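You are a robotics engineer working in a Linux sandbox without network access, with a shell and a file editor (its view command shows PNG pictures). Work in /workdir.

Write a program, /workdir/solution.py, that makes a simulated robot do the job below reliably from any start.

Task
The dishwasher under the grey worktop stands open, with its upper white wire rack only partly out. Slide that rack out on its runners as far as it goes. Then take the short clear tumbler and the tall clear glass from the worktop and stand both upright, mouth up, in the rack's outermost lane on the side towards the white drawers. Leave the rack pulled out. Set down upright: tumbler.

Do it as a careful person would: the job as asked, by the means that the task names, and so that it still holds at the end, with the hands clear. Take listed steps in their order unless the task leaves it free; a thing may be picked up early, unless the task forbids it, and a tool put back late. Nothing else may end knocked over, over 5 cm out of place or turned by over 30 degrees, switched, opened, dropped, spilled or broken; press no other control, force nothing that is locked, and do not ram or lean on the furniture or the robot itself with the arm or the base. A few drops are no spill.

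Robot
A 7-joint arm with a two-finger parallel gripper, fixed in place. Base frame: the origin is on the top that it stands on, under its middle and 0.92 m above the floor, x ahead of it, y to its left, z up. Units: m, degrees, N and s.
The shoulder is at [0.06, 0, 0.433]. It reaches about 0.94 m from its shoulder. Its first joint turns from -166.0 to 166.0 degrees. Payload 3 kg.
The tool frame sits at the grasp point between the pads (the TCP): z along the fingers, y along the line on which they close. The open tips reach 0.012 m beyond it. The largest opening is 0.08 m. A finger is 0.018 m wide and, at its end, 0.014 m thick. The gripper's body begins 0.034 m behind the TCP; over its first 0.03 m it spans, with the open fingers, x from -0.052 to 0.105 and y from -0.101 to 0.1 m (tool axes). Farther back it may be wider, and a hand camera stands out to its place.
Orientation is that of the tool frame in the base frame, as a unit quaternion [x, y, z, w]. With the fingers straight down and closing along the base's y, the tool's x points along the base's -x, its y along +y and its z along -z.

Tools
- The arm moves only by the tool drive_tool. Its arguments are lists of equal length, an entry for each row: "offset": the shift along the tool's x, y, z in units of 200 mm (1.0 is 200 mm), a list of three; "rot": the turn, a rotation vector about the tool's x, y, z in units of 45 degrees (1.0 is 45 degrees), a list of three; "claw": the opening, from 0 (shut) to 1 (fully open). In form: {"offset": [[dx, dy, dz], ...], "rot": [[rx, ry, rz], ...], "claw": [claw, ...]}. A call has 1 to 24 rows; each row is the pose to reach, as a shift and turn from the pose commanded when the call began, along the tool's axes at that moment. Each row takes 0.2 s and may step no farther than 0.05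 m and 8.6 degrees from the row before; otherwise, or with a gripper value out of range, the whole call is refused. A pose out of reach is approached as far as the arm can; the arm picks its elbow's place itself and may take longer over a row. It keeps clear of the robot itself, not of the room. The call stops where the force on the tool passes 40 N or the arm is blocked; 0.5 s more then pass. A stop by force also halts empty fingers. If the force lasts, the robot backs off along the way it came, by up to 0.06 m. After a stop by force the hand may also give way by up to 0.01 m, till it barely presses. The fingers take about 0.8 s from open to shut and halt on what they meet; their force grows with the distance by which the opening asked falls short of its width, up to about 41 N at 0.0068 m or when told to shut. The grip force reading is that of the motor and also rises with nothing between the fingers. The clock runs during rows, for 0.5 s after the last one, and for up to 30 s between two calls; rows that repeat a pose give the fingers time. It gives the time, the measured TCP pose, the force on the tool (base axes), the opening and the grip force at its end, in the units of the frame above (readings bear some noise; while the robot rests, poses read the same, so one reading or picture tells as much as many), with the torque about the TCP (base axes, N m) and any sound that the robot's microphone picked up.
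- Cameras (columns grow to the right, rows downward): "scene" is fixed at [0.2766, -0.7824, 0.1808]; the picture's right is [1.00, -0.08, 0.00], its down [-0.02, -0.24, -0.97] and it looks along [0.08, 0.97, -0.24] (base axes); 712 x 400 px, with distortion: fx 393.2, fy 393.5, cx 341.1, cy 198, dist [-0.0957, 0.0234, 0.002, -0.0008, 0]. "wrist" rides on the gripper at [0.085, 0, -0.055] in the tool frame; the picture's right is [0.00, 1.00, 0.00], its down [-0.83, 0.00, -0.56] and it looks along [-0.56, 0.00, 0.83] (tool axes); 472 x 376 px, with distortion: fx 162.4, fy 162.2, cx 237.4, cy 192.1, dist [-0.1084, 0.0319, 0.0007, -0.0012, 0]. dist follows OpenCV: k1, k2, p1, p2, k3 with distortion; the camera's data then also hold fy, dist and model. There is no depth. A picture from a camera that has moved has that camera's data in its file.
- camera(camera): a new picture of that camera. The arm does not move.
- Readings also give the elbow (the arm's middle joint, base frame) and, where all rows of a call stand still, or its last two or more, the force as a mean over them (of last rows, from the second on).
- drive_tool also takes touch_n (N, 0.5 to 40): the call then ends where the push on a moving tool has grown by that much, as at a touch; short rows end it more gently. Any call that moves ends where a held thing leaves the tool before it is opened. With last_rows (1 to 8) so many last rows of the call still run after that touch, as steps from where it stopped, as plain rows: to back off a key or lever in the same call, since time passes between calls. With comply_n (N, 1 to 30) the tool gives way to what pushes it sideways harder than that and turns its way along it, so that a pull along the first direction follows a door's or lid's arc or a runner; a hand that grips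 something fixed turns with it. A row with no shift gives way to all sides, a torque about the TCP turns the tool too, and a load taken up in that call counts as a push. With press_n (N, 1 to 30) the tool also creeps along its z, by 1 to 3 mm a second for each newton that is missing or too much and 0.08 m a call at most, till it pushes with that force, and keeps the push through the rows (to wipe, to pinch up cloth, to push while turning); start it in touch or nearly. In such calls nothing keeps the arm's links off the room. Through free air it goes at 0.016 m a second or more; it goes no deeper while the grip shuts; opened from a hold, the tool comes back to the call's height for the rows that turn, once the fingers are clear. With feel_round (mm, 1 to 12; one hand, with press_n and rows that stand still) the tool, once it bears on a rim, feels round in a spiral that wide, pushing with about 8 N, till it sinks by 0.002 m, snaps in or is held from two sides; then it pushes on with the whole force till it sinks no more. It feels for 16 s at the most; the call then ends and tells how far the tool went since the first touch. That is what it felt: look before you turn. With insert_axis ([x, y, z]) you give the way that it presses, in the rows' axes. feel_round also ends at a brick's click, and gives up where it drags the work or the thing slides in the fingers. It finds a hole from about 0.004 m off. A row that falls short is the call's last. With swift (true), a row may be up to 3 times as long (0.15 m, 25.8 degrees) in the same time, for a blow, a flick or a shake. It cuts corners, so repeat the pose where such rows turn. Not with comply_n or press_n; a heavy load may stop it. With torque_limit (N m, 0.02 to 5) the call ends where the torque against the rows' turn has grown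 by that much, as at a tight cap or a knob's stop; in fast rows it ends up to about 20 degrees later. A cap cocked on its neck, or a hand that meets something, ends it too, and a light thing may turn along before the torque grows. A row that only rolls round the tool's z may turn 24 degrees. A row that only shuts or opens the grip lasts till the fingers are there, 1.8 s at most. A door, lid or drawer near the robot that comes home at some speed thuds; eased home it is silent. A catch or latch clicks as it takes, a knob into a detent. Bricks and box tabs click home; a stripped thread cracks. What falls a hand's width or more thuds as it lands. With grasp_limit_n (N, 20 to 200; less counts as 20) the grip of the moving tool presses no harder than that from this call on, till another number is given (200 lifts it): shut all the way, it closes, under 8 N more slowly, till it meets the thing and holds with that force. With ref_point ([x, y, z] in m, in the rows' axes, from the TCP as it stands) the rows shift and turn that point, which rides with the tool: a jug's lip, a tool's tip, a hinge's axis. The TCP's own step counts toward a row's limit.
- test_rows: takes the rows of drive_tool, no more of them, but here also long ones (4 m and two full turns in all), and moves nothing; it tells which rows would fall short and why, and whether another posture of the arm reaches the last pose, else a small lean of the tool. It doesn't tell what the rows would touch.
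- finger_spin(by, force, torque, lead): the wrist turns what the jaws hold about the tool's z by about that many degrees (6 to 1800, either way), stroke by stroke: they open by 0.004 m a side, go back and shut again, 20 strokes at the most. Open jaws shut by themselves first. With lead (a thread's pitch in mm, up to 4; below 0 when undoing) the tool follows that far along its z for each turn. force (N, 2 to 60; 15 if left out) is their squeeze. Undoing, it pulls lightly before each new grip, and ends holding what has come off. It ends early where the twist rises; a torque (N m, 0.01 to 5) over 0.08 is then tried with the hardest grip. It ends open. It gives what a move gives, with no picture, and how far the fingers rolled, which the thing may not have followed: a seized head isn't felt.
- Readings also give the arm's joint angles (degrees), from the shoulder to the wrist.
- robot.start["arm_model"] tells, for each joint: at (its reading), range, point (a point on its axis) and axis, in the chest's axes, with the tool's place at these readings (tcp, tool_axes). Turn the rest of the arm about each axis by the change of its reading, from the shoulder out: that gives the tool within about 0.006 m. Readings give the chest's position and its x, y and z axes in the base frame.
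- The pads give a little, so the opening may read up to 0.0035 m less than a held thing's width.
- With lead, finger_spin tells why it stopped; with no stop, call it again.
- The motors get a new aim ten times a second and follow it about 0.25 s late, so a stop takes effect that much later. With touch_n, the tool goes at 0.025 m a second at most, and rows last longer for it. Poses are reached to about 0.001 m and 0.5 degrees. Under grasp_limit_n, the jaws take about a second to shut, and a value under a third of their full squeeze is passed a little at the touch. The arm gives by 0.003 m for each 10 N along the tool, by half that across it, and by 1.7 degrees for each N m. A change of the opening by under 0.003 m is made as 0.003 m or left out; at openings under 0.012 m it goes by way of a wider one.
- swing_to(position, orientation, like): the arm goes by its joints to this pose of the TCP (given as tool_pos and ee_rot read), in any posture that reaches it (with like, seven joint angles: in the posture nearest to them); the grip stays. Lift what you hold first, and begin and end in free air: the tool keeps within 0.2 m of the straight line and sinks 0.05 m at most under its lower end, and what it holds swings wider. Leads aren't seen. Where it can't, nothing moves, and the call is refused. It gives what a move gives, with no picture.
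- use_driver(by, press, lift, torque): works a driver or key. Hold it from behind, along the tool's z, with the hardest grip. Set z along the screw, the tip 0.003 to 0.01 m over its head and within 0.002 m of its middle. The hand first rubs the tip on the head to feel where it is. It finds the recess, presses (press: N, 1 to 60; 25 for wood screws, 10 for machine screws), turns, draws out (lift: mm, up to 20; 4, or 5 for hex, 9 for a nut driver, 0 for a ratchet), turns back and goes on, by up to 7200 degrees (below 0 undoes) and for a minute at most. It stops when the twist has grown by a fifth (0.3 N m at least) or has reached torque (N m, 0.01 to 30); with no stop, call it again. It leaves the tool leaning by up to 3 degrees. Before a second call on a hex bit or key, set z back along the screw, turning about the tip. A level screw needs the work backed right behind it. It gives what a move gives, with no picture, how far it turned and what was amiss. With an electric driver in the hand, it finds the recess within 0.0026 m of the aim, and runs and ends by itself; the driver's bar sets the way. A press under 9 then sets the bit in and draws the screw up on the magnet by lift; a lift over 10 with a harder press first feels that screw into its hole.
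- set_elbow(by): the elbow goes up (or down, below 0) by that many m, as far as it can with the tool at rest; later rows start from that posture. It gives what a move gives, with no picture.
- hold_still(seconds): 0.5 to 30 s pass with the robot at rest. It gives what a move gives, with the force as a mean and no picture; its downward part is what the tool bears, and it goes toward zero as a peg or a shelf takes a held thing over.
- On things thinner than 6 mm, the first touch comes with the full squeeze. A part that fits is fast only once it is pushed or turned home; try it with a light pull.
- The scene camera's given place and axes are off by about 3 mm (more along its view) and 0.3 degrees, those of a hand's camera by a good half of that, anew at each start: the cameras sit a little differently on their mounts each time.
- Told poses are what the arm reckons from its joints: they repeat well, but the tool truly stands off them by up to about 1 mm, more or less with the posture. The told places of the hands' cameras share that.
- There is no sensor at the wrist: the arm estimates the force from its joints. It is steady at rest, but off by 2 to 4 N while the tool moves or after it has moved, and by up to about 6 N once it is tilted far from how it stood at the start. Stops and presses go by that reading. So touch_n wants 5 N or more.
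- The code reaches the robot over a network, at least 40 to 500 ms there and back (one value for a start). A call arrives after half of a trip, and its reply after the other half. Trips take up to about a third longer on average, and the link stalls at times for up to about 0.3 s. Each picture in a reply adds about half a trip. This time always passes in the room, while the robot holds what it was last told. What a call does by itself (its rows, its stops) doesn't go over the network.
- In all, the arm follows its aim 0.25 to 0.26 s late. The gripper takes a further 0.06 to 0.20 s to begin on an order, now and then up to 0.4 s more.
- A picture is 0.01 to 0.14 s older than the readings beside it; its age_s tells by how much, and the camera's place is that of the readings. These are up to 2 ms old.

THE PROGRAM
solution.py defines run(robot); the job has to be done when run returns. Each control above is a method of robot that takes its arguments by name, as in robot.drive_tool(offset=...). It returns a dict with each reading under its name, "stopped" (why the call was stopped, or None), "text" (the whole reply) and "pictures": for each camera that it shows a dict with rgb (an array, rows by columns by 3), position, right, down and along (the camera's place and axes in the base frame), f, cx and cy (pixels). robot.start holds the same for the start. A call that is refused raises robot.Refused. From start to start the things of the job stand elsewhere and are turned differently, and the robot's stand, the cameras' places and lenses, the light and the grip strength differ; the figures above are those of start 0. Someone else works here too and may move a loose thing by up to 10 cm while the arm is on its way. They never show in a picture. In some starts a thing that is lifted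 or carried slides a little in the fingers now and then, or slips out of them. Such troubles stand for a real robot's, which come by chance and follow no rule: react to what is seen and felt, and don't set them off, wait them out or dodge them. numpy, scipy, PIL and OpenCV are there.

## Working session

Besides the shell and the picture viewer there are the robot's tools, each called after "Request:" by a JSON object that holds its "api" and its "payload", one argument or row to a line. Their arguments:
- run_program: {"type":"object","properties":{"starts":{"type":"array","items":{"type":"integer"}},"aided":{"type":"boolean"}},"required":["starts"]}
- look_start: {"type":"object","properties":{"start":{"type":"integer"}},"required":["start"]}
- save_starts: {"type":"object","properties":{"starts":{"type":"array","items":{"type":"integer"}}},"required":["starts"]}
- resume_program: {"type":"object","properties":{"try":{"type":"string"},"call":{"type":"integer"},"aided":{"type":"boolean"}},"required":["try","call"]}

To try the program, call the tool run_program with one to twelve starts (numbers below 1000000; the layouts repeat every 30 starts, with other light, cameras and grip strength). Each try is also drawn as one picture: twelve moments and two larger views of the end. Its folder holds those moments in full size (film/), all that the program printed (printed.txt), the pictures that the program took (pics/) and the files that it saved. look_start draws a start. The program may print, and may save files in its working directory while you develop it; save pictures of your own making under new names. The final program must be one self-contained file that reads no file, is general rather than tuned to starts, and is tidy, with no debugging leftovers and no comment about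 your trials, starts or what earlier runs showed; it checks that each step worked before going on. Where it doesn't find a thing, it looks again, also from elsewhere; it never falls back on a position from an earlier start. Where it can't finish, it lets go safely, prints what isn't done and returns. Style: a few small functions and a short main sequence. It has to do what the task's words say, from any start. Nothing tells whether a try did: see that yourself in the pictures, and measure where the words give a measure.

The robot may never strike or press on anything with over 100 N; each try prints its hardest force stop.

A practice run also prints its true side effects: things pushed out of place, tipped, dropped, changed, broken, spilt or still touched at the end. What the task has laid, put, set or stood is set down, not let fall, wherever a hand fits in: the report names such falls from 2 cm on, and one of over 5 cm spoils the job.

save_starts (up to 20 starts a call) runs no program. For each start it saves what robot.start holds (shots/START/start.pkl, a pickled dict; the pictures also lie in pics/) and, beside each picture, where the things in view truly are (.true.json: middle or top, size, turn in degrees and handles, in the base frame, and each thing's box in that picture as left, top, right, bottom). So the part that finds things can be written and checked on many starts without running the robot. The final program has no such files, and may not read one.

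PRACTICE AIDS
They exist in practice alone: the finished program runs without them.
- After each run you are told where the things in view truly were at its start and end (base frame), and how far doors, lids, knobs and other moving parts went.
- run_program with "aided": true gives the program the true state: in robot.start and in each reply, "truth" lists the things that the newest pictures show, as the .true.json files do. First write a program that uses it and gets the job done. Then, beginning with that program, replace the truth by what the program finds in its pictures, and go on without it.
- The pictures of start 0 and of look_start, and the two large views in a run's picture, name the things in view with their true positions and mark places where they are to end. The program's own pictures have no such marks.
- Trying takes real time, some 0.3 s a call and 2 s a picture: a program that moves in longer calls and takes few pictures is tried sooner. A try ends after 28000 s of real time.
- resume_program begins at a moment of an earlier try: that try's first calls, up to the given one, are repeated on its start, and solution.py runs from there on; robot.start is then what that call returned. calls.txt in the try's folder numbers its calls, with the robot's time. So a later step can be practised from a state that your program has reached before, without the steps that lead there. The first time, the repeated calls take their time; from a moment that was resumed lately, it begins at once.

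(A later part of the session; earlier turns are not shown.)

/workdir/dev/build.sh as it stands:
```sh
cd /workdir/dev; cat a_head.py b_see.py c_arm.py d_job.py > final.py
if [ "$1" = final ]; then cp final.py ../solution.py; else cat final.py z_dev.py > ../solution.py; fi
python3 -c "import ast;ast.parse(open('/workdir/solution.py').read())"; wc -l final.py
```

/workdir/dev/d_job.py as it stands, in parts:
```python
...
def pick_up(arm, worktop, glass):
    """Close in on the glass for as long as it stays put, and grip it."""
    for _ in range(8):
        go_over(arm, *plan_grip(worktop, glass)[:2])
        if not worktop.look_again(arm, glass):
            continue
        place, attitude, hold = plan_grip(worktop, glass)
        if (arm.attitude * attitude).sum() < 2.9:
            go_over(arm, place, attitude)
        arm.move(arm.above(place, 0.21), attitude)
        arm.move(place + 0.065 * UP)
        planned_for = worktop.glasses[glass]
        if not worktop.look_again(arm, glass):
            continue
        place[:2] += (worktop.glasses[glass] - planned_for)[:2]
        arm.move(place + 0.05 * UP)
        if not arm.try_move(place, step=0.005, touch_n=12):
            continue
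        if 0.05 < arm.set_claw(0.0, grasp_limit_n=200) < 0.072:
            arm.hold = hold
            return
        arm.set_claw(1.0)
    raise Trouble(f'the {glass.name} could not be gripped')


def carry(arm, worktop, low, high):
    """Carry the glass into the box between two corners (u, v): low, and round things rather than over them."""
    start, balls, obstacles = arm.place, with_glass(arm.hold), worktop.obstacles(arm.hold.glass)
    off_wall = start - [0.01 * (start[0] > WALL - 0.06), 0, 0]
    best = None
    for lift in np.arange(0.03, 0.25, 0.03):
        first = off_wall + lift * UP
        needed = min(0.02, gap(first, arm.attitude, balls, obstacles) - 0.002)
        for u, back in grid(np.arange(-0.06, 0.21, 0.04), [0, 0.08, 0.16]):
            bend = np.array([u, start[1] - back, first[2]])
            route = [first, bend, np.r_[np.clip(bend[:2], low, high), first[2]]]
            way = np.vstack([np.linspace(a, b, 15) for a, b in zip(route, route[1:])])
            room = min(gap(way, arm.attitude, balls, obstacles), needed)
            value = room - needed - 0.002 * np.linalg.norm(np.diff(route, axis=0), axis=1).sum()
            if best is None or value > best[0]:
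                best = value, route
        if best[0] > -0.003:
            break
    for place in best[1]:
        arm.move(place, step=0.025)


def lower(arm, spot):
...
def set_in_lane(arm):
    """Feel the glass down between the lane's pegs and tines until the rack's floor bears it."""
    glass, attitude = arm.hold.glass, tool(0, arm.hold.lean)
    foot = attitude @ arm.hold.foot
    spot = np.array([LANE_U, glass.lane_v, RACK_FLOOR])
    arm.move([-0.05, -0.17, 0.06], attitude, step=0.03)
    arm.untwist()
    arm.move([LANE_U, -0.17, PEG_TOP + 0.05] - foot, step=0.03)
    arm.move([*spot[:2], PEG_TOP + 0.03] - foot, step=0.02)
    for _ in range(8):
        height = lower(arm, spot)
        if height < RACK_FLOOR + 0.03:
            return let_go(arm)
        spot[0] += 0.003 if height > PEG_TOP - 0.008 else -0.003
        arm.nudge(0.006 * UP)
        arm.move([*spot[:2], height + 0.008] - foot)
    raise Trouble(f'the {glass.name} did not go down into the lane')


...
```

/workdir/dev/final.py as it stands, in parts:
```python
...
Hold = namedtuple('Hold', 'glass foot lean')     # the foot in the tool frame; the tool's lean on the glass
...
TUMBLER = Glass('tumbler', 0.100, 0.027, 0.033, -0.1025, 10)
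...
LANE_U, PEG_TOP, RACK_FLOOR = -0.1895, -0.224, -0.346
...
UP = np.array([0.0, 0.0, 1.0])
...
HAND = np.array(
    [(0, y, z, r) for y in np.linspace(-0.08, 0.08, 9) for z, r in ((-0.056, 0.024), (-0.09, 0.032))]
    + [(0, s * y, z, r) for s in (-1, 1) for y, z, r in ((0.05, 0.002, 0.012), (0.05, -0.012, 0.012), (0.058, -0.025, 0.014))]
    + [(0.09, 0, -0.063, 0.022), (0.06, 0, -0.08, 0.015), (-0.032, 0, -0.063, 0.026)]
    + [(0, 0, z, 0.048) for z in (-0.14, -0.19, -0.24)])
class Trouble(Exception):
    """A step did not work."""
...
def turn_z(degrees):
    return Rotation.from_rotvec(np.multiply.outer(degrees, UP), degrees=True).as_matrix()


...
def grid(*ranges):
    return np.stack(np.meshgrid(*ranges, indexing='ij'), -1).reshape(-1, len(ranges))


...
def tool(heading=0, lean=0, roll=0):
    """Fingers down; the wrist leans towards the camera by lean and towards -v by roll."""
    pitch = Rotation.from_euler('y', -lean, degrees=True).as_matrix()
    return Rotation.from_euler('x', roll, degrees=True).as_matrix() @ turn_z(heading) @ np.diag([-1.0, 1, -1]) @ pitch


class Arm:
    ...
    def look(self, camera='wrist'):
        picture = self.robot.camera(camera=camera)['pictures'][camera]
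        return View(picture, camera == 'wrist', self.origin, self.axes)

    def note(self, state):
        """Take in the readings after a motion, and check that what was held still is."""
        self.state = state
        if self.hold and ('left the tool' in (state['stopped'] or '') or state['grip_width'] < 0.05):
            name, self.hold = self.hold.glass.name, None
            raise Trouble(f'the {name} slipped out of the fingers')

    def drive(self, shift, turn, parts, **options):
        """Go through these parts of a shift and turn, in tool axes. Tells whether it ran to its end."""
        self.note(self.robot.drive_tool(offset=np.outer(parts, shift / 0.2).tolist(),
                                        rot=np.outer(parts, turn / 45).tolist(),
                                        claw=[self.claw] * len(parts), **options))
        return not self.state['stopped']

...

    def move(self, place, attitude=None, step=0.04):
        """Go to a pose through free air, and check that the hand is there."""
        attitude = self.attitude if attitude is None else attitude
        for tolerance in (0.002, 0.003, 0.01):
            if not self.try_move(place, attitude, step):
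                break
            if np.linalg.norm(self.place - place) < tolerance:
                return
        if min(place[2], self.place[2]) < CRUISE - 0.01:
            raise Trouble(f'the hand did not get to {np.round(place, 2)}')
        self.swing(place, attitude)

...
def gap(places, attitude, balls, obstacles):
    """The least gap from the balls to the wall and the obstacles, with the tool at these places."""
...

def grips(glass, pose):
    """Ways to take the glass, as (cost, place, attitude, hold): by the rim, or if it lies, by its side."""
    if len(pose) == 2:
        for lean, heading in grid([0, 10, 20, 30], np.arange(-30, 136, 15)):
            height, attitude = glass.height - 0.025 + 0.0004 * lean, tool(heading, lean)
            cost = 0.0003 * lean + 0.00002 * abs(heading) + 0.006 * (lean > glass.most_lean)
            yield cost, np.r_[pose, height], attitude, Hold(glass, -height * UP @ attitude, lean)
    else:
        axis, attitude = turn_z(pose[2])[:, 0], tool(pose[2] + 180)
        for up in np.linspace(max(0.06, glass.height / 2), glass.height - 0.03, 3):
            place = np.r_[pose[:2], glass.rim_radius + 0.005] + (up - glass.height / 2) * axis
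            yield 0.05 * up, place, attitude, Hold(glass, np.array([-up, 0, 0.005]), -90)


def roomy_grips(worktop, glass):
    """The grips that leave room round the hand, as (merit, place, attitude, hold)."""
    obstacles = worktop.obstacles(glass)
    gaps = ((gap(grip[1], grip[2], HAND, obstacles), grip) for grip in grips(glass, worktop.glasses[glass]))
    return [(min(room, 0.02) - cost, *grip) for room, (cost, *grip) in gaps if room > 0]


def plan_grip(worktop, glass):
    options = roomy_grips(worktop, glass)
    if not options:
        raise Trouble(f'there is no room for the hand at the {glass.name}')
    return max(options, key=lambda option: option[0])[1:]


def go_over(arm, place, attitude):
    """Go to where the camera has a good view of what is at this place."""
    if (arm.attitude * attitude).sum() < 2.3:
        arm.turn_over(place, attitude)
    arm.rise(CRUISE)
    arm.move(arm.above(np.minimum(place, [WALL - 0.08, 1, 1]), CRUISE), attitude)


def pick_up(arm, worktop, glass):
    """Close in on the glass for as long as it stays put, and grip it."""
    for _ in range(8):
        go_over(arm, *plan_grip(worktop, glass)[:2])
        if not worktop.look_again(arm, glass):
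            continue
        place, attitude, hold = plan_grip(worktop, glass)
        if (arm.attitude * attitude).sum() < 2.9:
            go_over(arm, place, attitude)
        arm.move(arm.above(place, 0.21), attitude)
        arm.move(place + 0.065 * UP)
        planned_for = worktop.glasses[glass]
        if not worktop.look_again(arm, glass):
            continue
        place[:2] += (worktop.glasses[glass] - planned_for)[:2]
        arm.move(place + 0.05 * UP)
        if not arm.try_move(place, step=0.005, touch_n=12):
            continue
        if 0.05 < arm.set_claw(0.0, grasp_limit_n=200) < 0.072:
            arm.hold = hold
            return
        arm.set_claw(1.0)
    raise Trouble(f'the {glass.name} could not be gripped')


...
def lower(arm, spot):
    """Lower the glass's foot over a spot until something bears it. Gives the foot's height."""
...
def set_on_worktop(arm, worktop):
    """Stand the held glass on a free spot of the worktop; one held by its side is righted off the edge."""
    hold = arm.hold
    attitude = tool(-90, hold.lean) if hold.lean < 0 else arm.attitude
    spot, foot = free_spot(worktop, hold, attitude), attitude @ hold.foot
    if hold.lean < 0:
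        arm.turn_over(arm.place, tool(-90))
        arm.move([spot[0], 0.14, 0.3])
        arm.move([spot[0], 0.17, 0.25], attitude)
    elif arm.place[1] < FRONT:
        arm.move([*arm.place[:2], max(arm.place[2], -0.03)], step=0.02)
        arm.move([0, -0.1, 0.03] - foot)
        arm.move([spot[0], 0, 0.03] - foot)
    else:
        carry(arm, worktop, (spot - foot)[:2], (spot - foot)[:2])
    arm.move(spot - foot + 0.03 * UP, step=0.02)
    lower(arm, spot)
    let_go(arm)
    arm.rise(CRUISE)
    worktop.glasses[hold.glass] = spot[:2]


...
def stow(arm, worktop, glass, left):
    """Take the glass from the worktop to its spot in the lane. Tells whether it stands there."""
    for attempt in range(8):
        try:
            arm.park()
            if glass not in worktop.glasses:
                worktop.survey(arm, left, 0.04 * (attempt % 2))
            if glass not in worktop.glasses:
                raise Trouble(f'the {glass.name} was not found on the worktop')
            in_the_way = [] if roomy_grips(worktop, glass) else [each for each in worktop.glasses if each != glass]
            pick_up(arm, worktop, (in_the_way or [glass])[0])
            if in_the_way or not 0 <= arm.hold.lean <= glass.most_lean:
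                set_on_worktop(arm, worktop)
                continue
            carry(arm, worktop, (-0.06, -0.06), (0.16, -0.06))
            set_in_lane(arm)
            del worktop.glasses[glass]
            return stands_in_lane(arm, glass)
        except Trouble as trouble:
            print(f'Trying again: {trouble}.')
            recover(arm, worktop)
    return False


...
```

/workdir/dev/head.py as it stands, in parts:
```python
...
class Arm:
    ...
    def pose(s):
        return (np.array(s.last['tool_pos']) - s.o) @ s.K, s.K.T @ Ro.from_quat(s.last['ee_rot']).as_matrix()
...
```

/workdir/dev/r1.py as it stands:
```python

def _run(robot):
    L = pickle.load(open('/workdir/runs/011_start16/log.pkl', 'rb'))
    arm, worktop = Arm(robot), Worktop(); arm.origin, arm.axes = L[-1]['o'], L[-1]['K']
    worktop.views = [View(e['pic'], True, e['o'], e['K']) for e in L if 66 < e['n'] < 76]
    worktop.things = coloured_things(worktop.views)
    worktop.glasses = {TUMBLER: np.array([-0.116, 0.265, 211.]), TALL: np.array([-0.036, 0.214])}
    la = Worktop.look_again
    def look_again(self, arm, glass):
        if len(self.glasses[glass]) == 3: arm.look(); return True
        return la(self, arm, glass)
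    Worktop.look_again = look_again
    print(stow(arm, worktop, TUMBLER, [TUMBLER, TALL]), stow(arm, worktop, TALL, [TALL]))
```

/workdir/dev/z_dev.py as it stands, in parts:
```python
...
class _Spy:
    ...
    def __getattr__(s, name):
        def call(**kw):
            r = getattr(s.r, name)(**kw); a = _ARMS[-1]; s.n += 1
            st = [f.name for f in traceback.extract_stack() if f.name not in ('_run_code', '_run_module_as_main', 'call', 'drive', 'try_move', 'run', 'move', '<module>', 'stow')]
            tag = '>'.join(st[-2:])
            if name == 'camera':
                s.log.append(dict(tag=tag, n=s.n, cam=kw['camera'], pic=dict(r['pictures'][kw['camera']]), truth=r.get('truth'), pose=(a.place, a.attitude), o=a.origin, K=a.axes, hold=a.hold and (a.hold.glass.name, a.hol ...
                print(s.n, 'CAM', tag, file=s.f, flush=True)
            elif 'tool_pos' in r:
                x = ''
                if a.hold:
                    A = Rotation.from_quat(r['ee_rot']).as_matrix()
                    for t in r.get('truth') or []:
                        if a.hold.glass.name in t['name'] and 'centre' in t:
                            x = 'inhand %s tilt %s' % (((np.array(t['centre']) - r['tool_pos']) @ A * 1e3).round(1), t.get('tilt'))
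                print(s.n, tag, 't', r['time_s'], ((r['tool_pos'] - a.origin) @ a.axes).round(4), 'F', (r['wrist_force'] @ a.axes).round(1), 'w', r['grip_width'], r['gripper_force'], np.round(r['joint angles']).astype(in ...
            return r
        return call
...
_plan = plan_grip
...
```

View /workdir/pics/a.png

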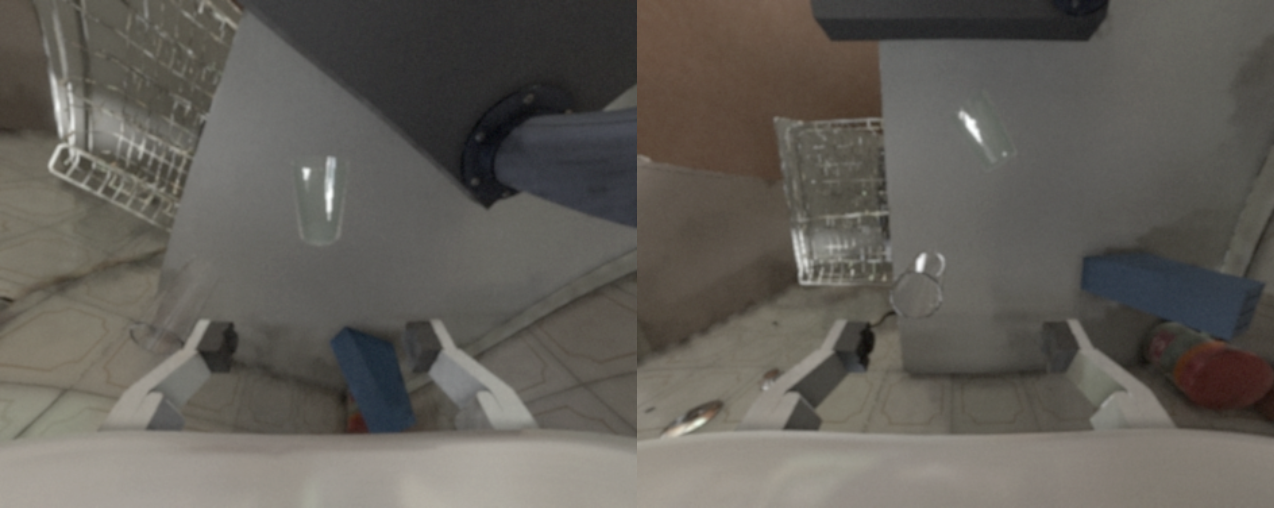

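```bash
cd /workdir/dev; python3 - <<'E'
s=open('c_arm.py').read()
a=s.index('    def drive(self'); b=s.index('    def move(self')
s=s[:a]+'''    def way_to(self, place, attitude):
        """The shift and turn to a pose, in tool axes."""
        return (place - self.place) @ self.attitude, Rotation.from_matrix(self.attitude.T @ attitude).as_rotvec(degrees=True)

    def rows(self, shift, turn, parts):
        return dict(offset=np.outer(parts, shift / 0.2).tolist(), rot=np.outer(parts, turn / 45).tolist(),
                    claw=[self.claw] * len(parts))

    def reaches(self, place, attitude):
        reply = self.robot.test_rows(**self.rows(*self.way_to(place, attitude), np.arange(1, 11) / 10))
        return 'short by' not in reply['text']

    def drive(self, shift, turn, parts, **options):
        """Go through these parts of a shift and turn. Tells whether it ran to its end."""
        self.note(self.robot.drive_tool(**self.rows(shift, turn, parts), **options))
        return not self.state['stopped']

    def try_move(self, place, attitude=None, step=0.04, **options):
        """Go straight to a pose. Tells whether nothing stopped the hand."""
        attitude = self.attitude if attitude is None else attitude
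        for _ in range(12):
            shift, turn = self.way_to(place, attitude)
            rows = int(max(np.linalg.norm(shift) / step, np.linalg.norm(turn) / 7)) + 1
            if not self.drive(shift, turn, np.arange(1, min(rows, 24) + 1) / rows, **options):
                return False
            if rows <= 24:
                return True
        return False

'''+s[b:]
open('c_arm.py','w').write(s)

s=open('d_job.py').read()
a=s.index('def grips('); b=s.index('def go_over')
s=s[:a]+'''def grips(glass, pose):
    """Ways to take the glass, as (cost, place, attitude, hold): by the rim, or if it lies, by its side."""
    if len(pose) == 2:
        for lean, heading in grid(np.arange(-20, 31, 10), np.arange(-30, 136, 15)):
            height, attitude = glass.height - 0.025 + 0.0004 * abs(lean), tool(heading, lean)
            cost = 0.0003 * abs(lean) + 0.00002 * abs(heading) + 0.006 * (lean > glass.most_lean)
            yield cost, np.r_[pose, height], attitude, Hold(glass, -height * UP @ attitude, lean)
    else:
        axis = turn_z(pose[2])[:, 0]
        for up, pitch, roll in grid(np.linspace(max(0.06, glass.height / 2), glass.height - 0.03, 3), [0, -10, 10], [0, -20, 20]):
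            attitude = turn_z(pose[2] + 180) @ tool(0, pitch, roll)
            foot = np.r_[pose[:2], glass.rim_radius] - glass.height / 2 * axis
            place = foot + up * axis - (0.005 + 0.0003 * abs(pitch)) * attitude[:, 2]
            cost = 0.05 * up + 0.0003 * abs(pitch) + 0.0001 * abs(roll)
            yield cost, place, attitude, Hold(glass, (foot - place) @ attitude, pitch - 90)


def roomy_grips(worktop, glass):
    """The grips that leave room round the hand, as (place, attitude, hold), the best first."""
    obstacles = worktop.obstacles(glass)
    gaps = [(gap(grip[1], grip[2], HAND, obstacles), grip) for grip in grips(glass, worktop.glasses[glass])]
    gaps.sort(key=lambda each: each[1][0] - min(each[0], 0.02))
    return [grip[1:] for room, grip in gaps if room > 0]


def plan_grip(worktop, glass, reaches=lambda place, attitude: True):
    for grip in roomy_grips(worktop, glass):
        if reaches(*grip[:2]):
            return grip
    raise Trouble(f'the hand cannot get at the {glass.name}')


'''+s[b:]
s=s.replace("place, attitude, hold = plan_grip(worktop, glass)\n","place, attitude, hold = plan_grip(worktop, glass, arm.reaches)\n")
s=s.replace("if hold.lean < 0 else","if hold.lean < -45 else").replace("    if hold.lean < 0:","    if hold.lean < -45:")
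s=s.replace("not 0 <= arm.hold.lean <= glass.most_lean","not -45 < arm.hold.lean <= glass.most_lean")
open('d_job.py','w').write(s)
s=open('z_dev.py').read()
s=s.replace("def plan_grip(worktop, glass):\n    r = _plan(worktop, glass)","def plan_grip(worktop, glass, *a):\n    r = _plan(worktop, glass, *a)")
s=s.replace("            elif 'tool_pos' in r:","            elif name == 'test_rows': print(s.n, 'TEST', r['text'][:60], file=s.f, flush=True)\n            elif 'tool_pos' in r:")
s=s.replace("*[l for l in r['text'].split('\\n') if 'sound' in l.lower() or 'heard' in l.lower()]","*[l[-90:] for l in r['text'].split('\\n') if 'sound' in l.lower() or 'heard' in l.lower() or 'short by' in l]")
open('z_dev.py','w').write(s)
E
cat > q.py <<'E'
exec(open('final.py').read())
for c,p,A,h in list(grips(TUMBLER,np.array([0,0,30.])))[:9]:
    R=tool(-90,h.lean); print(round(c,4),p.round(3),h.lean,(R@h.foot).round(3),(R@A.T@turn_z(30.)[:,0]).round(3))
E
sh build.sh; python3 q.py; cat r1.py >> ../solution.py
```

```text
772 final.py
0.003 [0.009 0.005 0.038] -90.0 [-0.     0.005 -0.06 ] [0. 0. 1.]
0.005 [0.01  0.004 0.038] -90.0 [-0.     0.005 -0.06 ] [0. 0. 1.]
0.005 [0.008 0.006 0.038] -90.0 [-0.     0.005 -0.06 ] [0. 0. 1.]
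0.006 [0.007 0.004 0.041] -100.0 [-0.     0.008 -0.059] [0. 0. 1.]
0.008 [0.009 0.002 0.04 ] -100.0 [-0.     0.008 -0.059] [ 0. -0.  1.]
0.008 [0.006 0.007 0.04 ] -100.0 [-0.     0.008 -0.059] [0. 0. 1.]
0.006 [0.01  0.006 0.041] -80.0 [-0.     0.008 -0.061] [0. 0. 1.]
0.008 [0.011 0.003 0.04 ] -80.0 [-0.     0.008 -0.061] [0. 0. 1.]
0.008 [0.009 0.008 0.04 ] -80.0 [-0.     0.008 -0.061] [0. 0. 1.]
```

Request:
{"api": "resume_program", "payload": {
  "try": "011_start16",
  "call": 66,
  "aided": true
}}

```text
start 16: the program ran to its end; ended at 283 s after 100 calls; force stops 0; side effects: none; picture: runs/016_start16/film.png
truly, at the start (base frame, m): upper dishwasher rack middle [-0.028, 0.442, -0.32], slid to 0.18 (shut 0.0, open 0.44); plain tumbler middle [-0.107, 0.401, 0.05], turned -178.0 degrees; tall glass middle [-0.014, 0.408, 0.075], turned 75.0 degrees; dishwasher water valve middle [0.303, 0.728, 0.109], turned to 180.0 degrees (shut 0.0, open 180.0)
truly, at the end (base frame, m): upper dishwasher rack middle [0.232, 0.442, -0.32], slid to 0.44 (shut 0.0, open 0.44); plain tumbler middle [0.306, 0.253, -0.296], turned 148.0 degrees; upper rack glass lane top [0.23, 0.252, -0.346], turned 90.0 degrees; tall glass middle [0.375, 0.254, -0.271], turned 77.0 degrees; upper spray arm middle [0.23, 0.443, -0.378], turned to -0.0 degrees (shut 0.0, open 360.0); dishwasher water valve middle [0.303, 0.728, 0.109], turned to 180.0 degrees (shut 0.0, open 180.0)
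truly, parts that move: upper dishwasher rack slides from 0 (shut) to 440 (open) mm: 180 at the start, 180 to 440 on the way, 440 at the end; dishwasher water valve turns from 0 (shut) to 180 (open) degrees: 180 at the start, 180 to 180 on the way, 180 at the end; upper spray arm turns from 0 (shut) to 360 (open) degrees: -0 at the start, -0 to -0 on the way, -0 at the end; detergent flap turns from 0 (shut) to 100 (open) degrees: -0 at the start, -0 to -0 on the way, -0 at the end; dishwasher door turns from 0 (shut) to 88 (open) degrees: 49 at the start, 49 to 49 on the way, 49 at the end
True True
```

```bash
cd /workdir/runs/016_start16; cut -c1-170 trace.txt | sed -n 26,72p
```

```text
24 turn_over>rise t 134.1 [-0.1246  0.2557  0.2502] F [ 0.8 -0.4 -3.3] w 0.0607 38.9 [112 -14  -6 167  43  30 -52] inhand [-9.1 -1.  14.4] tilt 85 
25 set_on_worktop>turn_over t 135.8 [0.0598 0.257  0.2996] F [-0.3 -2.3 -3.4] w 0.0607 38.7 [105   6  -7 133  34  44 -46] inhand [-8.8 -0.7 14.9] tilt 86 
26 turn_over>swing t 140.3 [0.0601 0.2571 0.3005] F [-0.5 -0.6 -2.1] w 0.0604 37.6 [109   6  -6 133   0  42 102] inhand [-5.9  0.4 15.5] tilt 69 
27 _run>set_on_worktop t 142.0 [0.1398 0.1392 0.2993] F [ 0.7  0.9 -3.7] w 0.0604 38.0 [102  16 -12 119   4  46  87] inhand [-5.2 -0.4 15.3] tilt 69 
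28 _run>set_on_worktop t 145.9 [0.1396 0.1709 0.2501] F [ 0.5 -2.8 -1.9] w 0.0604 37.8 [ 68  40   6 104  68  89  35] inhand [-5.6 -0.1 15.3] tilt 11 
29 _run>set_on_worktop t 148.4 [0.1395 0.1617 0.091 ] F [ 0.9 -2.9 -2.5] w 0.0604 37.9 [68 63  5 90 66 86 27] inhand [-5.6 -0.1 14.5] tilt 11 
30 set_on_worktop>lower t 152.6 [0.1399 0.1622 0.0621] F [ 0.5 -3.7 -0.1] w 0.0604 37.3 [69 67  4 86 66 86 26] inhand [-5.6 -0.4 15. ] tilt 11 stopped in row 17: the forc
31 lower>nudge t 154.0 [0.14   0.1622 0.0621] F [-1.2 -3.9  5.7] w 0.0604 37.8 [69 67  4 86 66 87 27] inhand [-5.6 -0.5 15. ] tilt 11 
32 lower>nudge t 155.4 [0.1403 0.1622 0.0621] F [-2.3 -4.   8.7] w 0.0604 37.8 [69 67  4 86 66 87 27] inhand [-5.7 -0.8 15. ] tilt 11 
33 let_go>nudge t 156.7 [0.1401 0.1621 0.062 ] F [ 0.1 -2.9  4.8] w 0.0604 38.1 [69 67  4 86 66 87 26] inhand [-5.6 -0.6 15. ] tilt 11 
34 let_go>set_claw t 160.1 [0.1401 0.1622 0.062 ] F [ 1.  -3.4 -0.3] w 0.08 0.0 [69 67  4 86 66 86 26]  
35 set_on_worktop>let_go t 162.2 [0.1401 0.0928 0.0722] F [-0.2 -2.3 -0.8] w 0.08 0.1 [64 69  3 80 62 92 29]  
36 set_on_worktop>rise t 164.7 [0.1403 0.0925 0.2498] F [ 1.4 -3.  -1.1] w 0.08 0.0 [64 44  2 97 64 96 36]  
37 park>turn_over t 165.9 [0.1406 0.0925 0.3007] F [ 0.3 -2.7 -1.1] w 0.08 0.1 [63 38  2 99 64 98 39]  
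38 turn_over>swing t 168.3 [0.1402 0.0921 0.2994] F [-0.  -0.7 -2.3] w 0.08 0.0 [ 85  16   0 118   0  46  -5]  
39 _run>park t 169.7 [0.0796 0.0203 0.2999] F [ 1.2 -0.1 -1.4] w 0.08 0.1 [ 79   8  -2 129   1  43 -13]  
   plan tumbler [0.14 0.17] lean 0 hd 0 gap 0.044
40 pick_up>go_over t 171.4 [0.1408 0.1704 0.2504] F [ 1.4  0.1 -1. ] w 0.08 0.1 [ 91  21   2 120  -1  40   4]  
41 CAM look_again>look
   fit look_again find_standing [0.1389 0.1847] 0.52
   fit look_again find_standing [0.0102 0.088 ] 0.29
   plan tumbler [0.139 0.185] lean 0 hd 0 gap 0.037
42 pick_up>go_over t 172.9 [0.1382 0.1848 0.2497] F [ 0.5 -0.7 -1.4] w 0.08 0.1 [ 92  20   2 120  -1  40   5]  
43 CAM look_again>look
   fit look_again find_standing [0.139  0.1859] 0.49
   fit look_again find_standing [-0.0338  0.2162] 0.24
44 TEST every row is in reach
   plan tumbler [0.139 0.186] lean 0 hd 0 gap 0.037
45 _run>pick_up t 174.6 [0.1389 0.1857 0.2101] F [ 0.4 -0.8 -0.4] w 0.08 0.0 [ 92  25   2 120  -2  35   5]  
46 _run>pick_up t 175.8 [0.1396 0.1859 0.1397] F [ 1.3  0.1 -1.2] w 0.08 0.1 [ 93  34   1 118  -2  28   5]  
47 CAM look_again>look
   fit look_again find_standing [0.1404 0.1852] 0.55
   fit look_again find_standing [0.0517 0.1112] 0.19
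48 _run>pick_up t 177.2 [0.1414 0.1853 0.1256] F [ 1.9  0.1 -1. ] w 0.08 0.0 [ 93  36   1 117  -2  27   5]  
49 _run>pick_up t 180.2 [0.1393 0.185  0.0741] F [ 0.6 -0.2 -0.7] w 0.08 0.1 [ 93  43   1 115  -2  22   6]  
50 pick_up>set_claw t 182.5 [0.1388 0.1854 0.0742] F [ 1.3 -0.2 -0.3] w 0.0654 39.7 [ 93  43   1 115  -2  22   6]  
51 _run>carry t 184.2 [0.1392 0.1855 0.1045] F [ 0.5 -0.  -3.2] w 0.0673 40.2 [ 93  39   2 117  -2  25   6] inhand [ 0.7 -1.4 53.5] tilt 1 
52 _run>carry t 186.3 [0.1396 0.0253 0.1035] F [ 1.2  0.7 -3.1] w 0.0672 39.8 [ 77  40   1 114  -2  26 -10] inhand [ 0.5 -1.5 53.5] tilt 1 
53 _run>carry t 187.9 [ 0.1404 -0.0596  0.1039] F [ 1.4 -0.  -3.2] w 0.0672 39.8 [ 69  43   2 109  -2  28 -18] inhand [ 0.4 -1.6 53.9] tilt 1 
54 _run>set_in_lane t 190.2 [-0.0503 -0.1699  0.0606] F [ 1.3 -0.2 -2.1] w 0.0672 39.6 [ 51  38   1 131  -3  11 -36] inhand [ 0.7 -0.7 53.6] tilt 1 
55 _run>set_in_lane t 192.6 [-0.1883 -0.1703 -0.0987] F [ 1.6 -0.5 -1.8] w 0.0672 39.5 [ 40  63  -2 129  -8 -13 -43] inhand [ 0.7 -1.  53.3] tilt 1 
56 _run>set_in_lane t 194.4 [-0.1904 -0.1026 -0.1186] F [ 1.4 -0.3 -1.8] w 0.0672 39.9 [ 45  68   2 133   5 -21 -49] inhand [ 1.5 -0.7 53.4] tilt 1 
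57 set_in_lane>lower t 200.1 [-0.19  -0.102 -0.166] F [ 0.7  0.5 -2.6] w 0.067 39.2 [ 45  76   2 125   5 -21 -49] inhand [ 0.9 -1.3 54. ] tilt 1 
58 set_in_lane>lower t 205.7 [-0.1891 -0.1015 -0.2139] F [ 2.8  2.3 -2.1] w 0.067 39.5 [ 46  84   1 116   4 -21 -48] inhand [ 1.8 -0.9 53.1] tilt 1 
59 set_in_lane>lower t 209.9 [-0.1895 -0.1028 -0.2423] F [ 0.1 -1.3 -0.6] w 0.067 39.8 [ 46  89   1 110   4 -20 -48] inhand [ 1.3 -0.6 53.7] tilt 1 stopped in row 17: the
60 lower>nudge t 211.3 [-0.1894 -0.1029 -0.2424] F [-0.2 -1.4  2.2] w 0.067 39.6 [ 46  89   1 110   4 -19 -48] inhand [ 1.5 -0.6 53.6] tilt 1 
61 lower>nudge t 212.6 [-0.1894 -0.1031 -0.2424] F [-0.6 -1.5  8. ] w 0.067 39.5 [ 45  89   1 110   4 -19 -48] inhand [ 1.4 -0.5 53.6] tilt 1 
```

```bash
cd /workdir/dev; python3 - <<'E'
s=open('d_job.py').read()
s=s.replace("""    for place in best[1]:
        arm.move(place, step=0.025)
""","""    for place in best[1]:
        arm.move(place, step=0.025)
        check_hold(arm)
""")
s=s.replace("def carry(arm","def check_hold(arm):\n    arm.look()\n\n\ndef carry(arm")
s=s.replace("""    arm.move([*spot[:2], PEG_TOP + 0.03] - foot, step=0.02)
""","""    arm.move([*spot[:2], PEG_TOP + 0.045] - foot, step=0.02)
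    check_hold(arm)
""")
s=s.replace("height < RACK_FLOOR + 0.03","height < RACK_FLOOR + 0.045")
s=s.replace("            arm.hold = hold\n            return\n","            arm.hold = hold\n            return check_hold(arm)\n")
s=s.replace("for lift in np.arange(0.03, 0.25, 0.03)","for lift in np.arange(0.04, 0.25, 0.03)")
open('d_job.py','w').write(s)
E
sh build.sh; cat > rep.py <<'E'
import sys,glob,re
for d in sorted(glob.glob(f'/workdir/runs/{sys.argv[1]}_start*'),key=lambda d:int(d.split('start')[1])):
    T=open(d+'/trace.txt').read().split('\n'); out=[]; last=None
    for l in T:
        m=re.search(r'inhand \[(.*?)\] tilt (\S+)',l)
        if m:
            v=[float(x) for x in m[1].split()]+[float(m[2]) if m[2]!='None' else 0]
            if last and (max(abs(a-b) for a,b in zip(v[:3],last[:3]))>2.5 or abs(v[3]-last[3])>2): out.append('SLIDE n%s %s %s->%s'%(l.split()[0],l.split()[1],last,v))
            if not last: out.append('hold n%s %s'%(l.split()[0],v))
            last=v
        elif 'let_go' in l or 'recover' in l: last=None
        if 'left the tool' in l or 'short by' in l or 'blocked' in l or 'thud' in l: out.append(l[:60]+' … '+l[-70:])
        if 'fit stow stands' in l: out.append('lane '+l.split(']')[-1])
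    print(d.split('/')[-1],'; '.join(out))
E
```

```text
778 final.py
```

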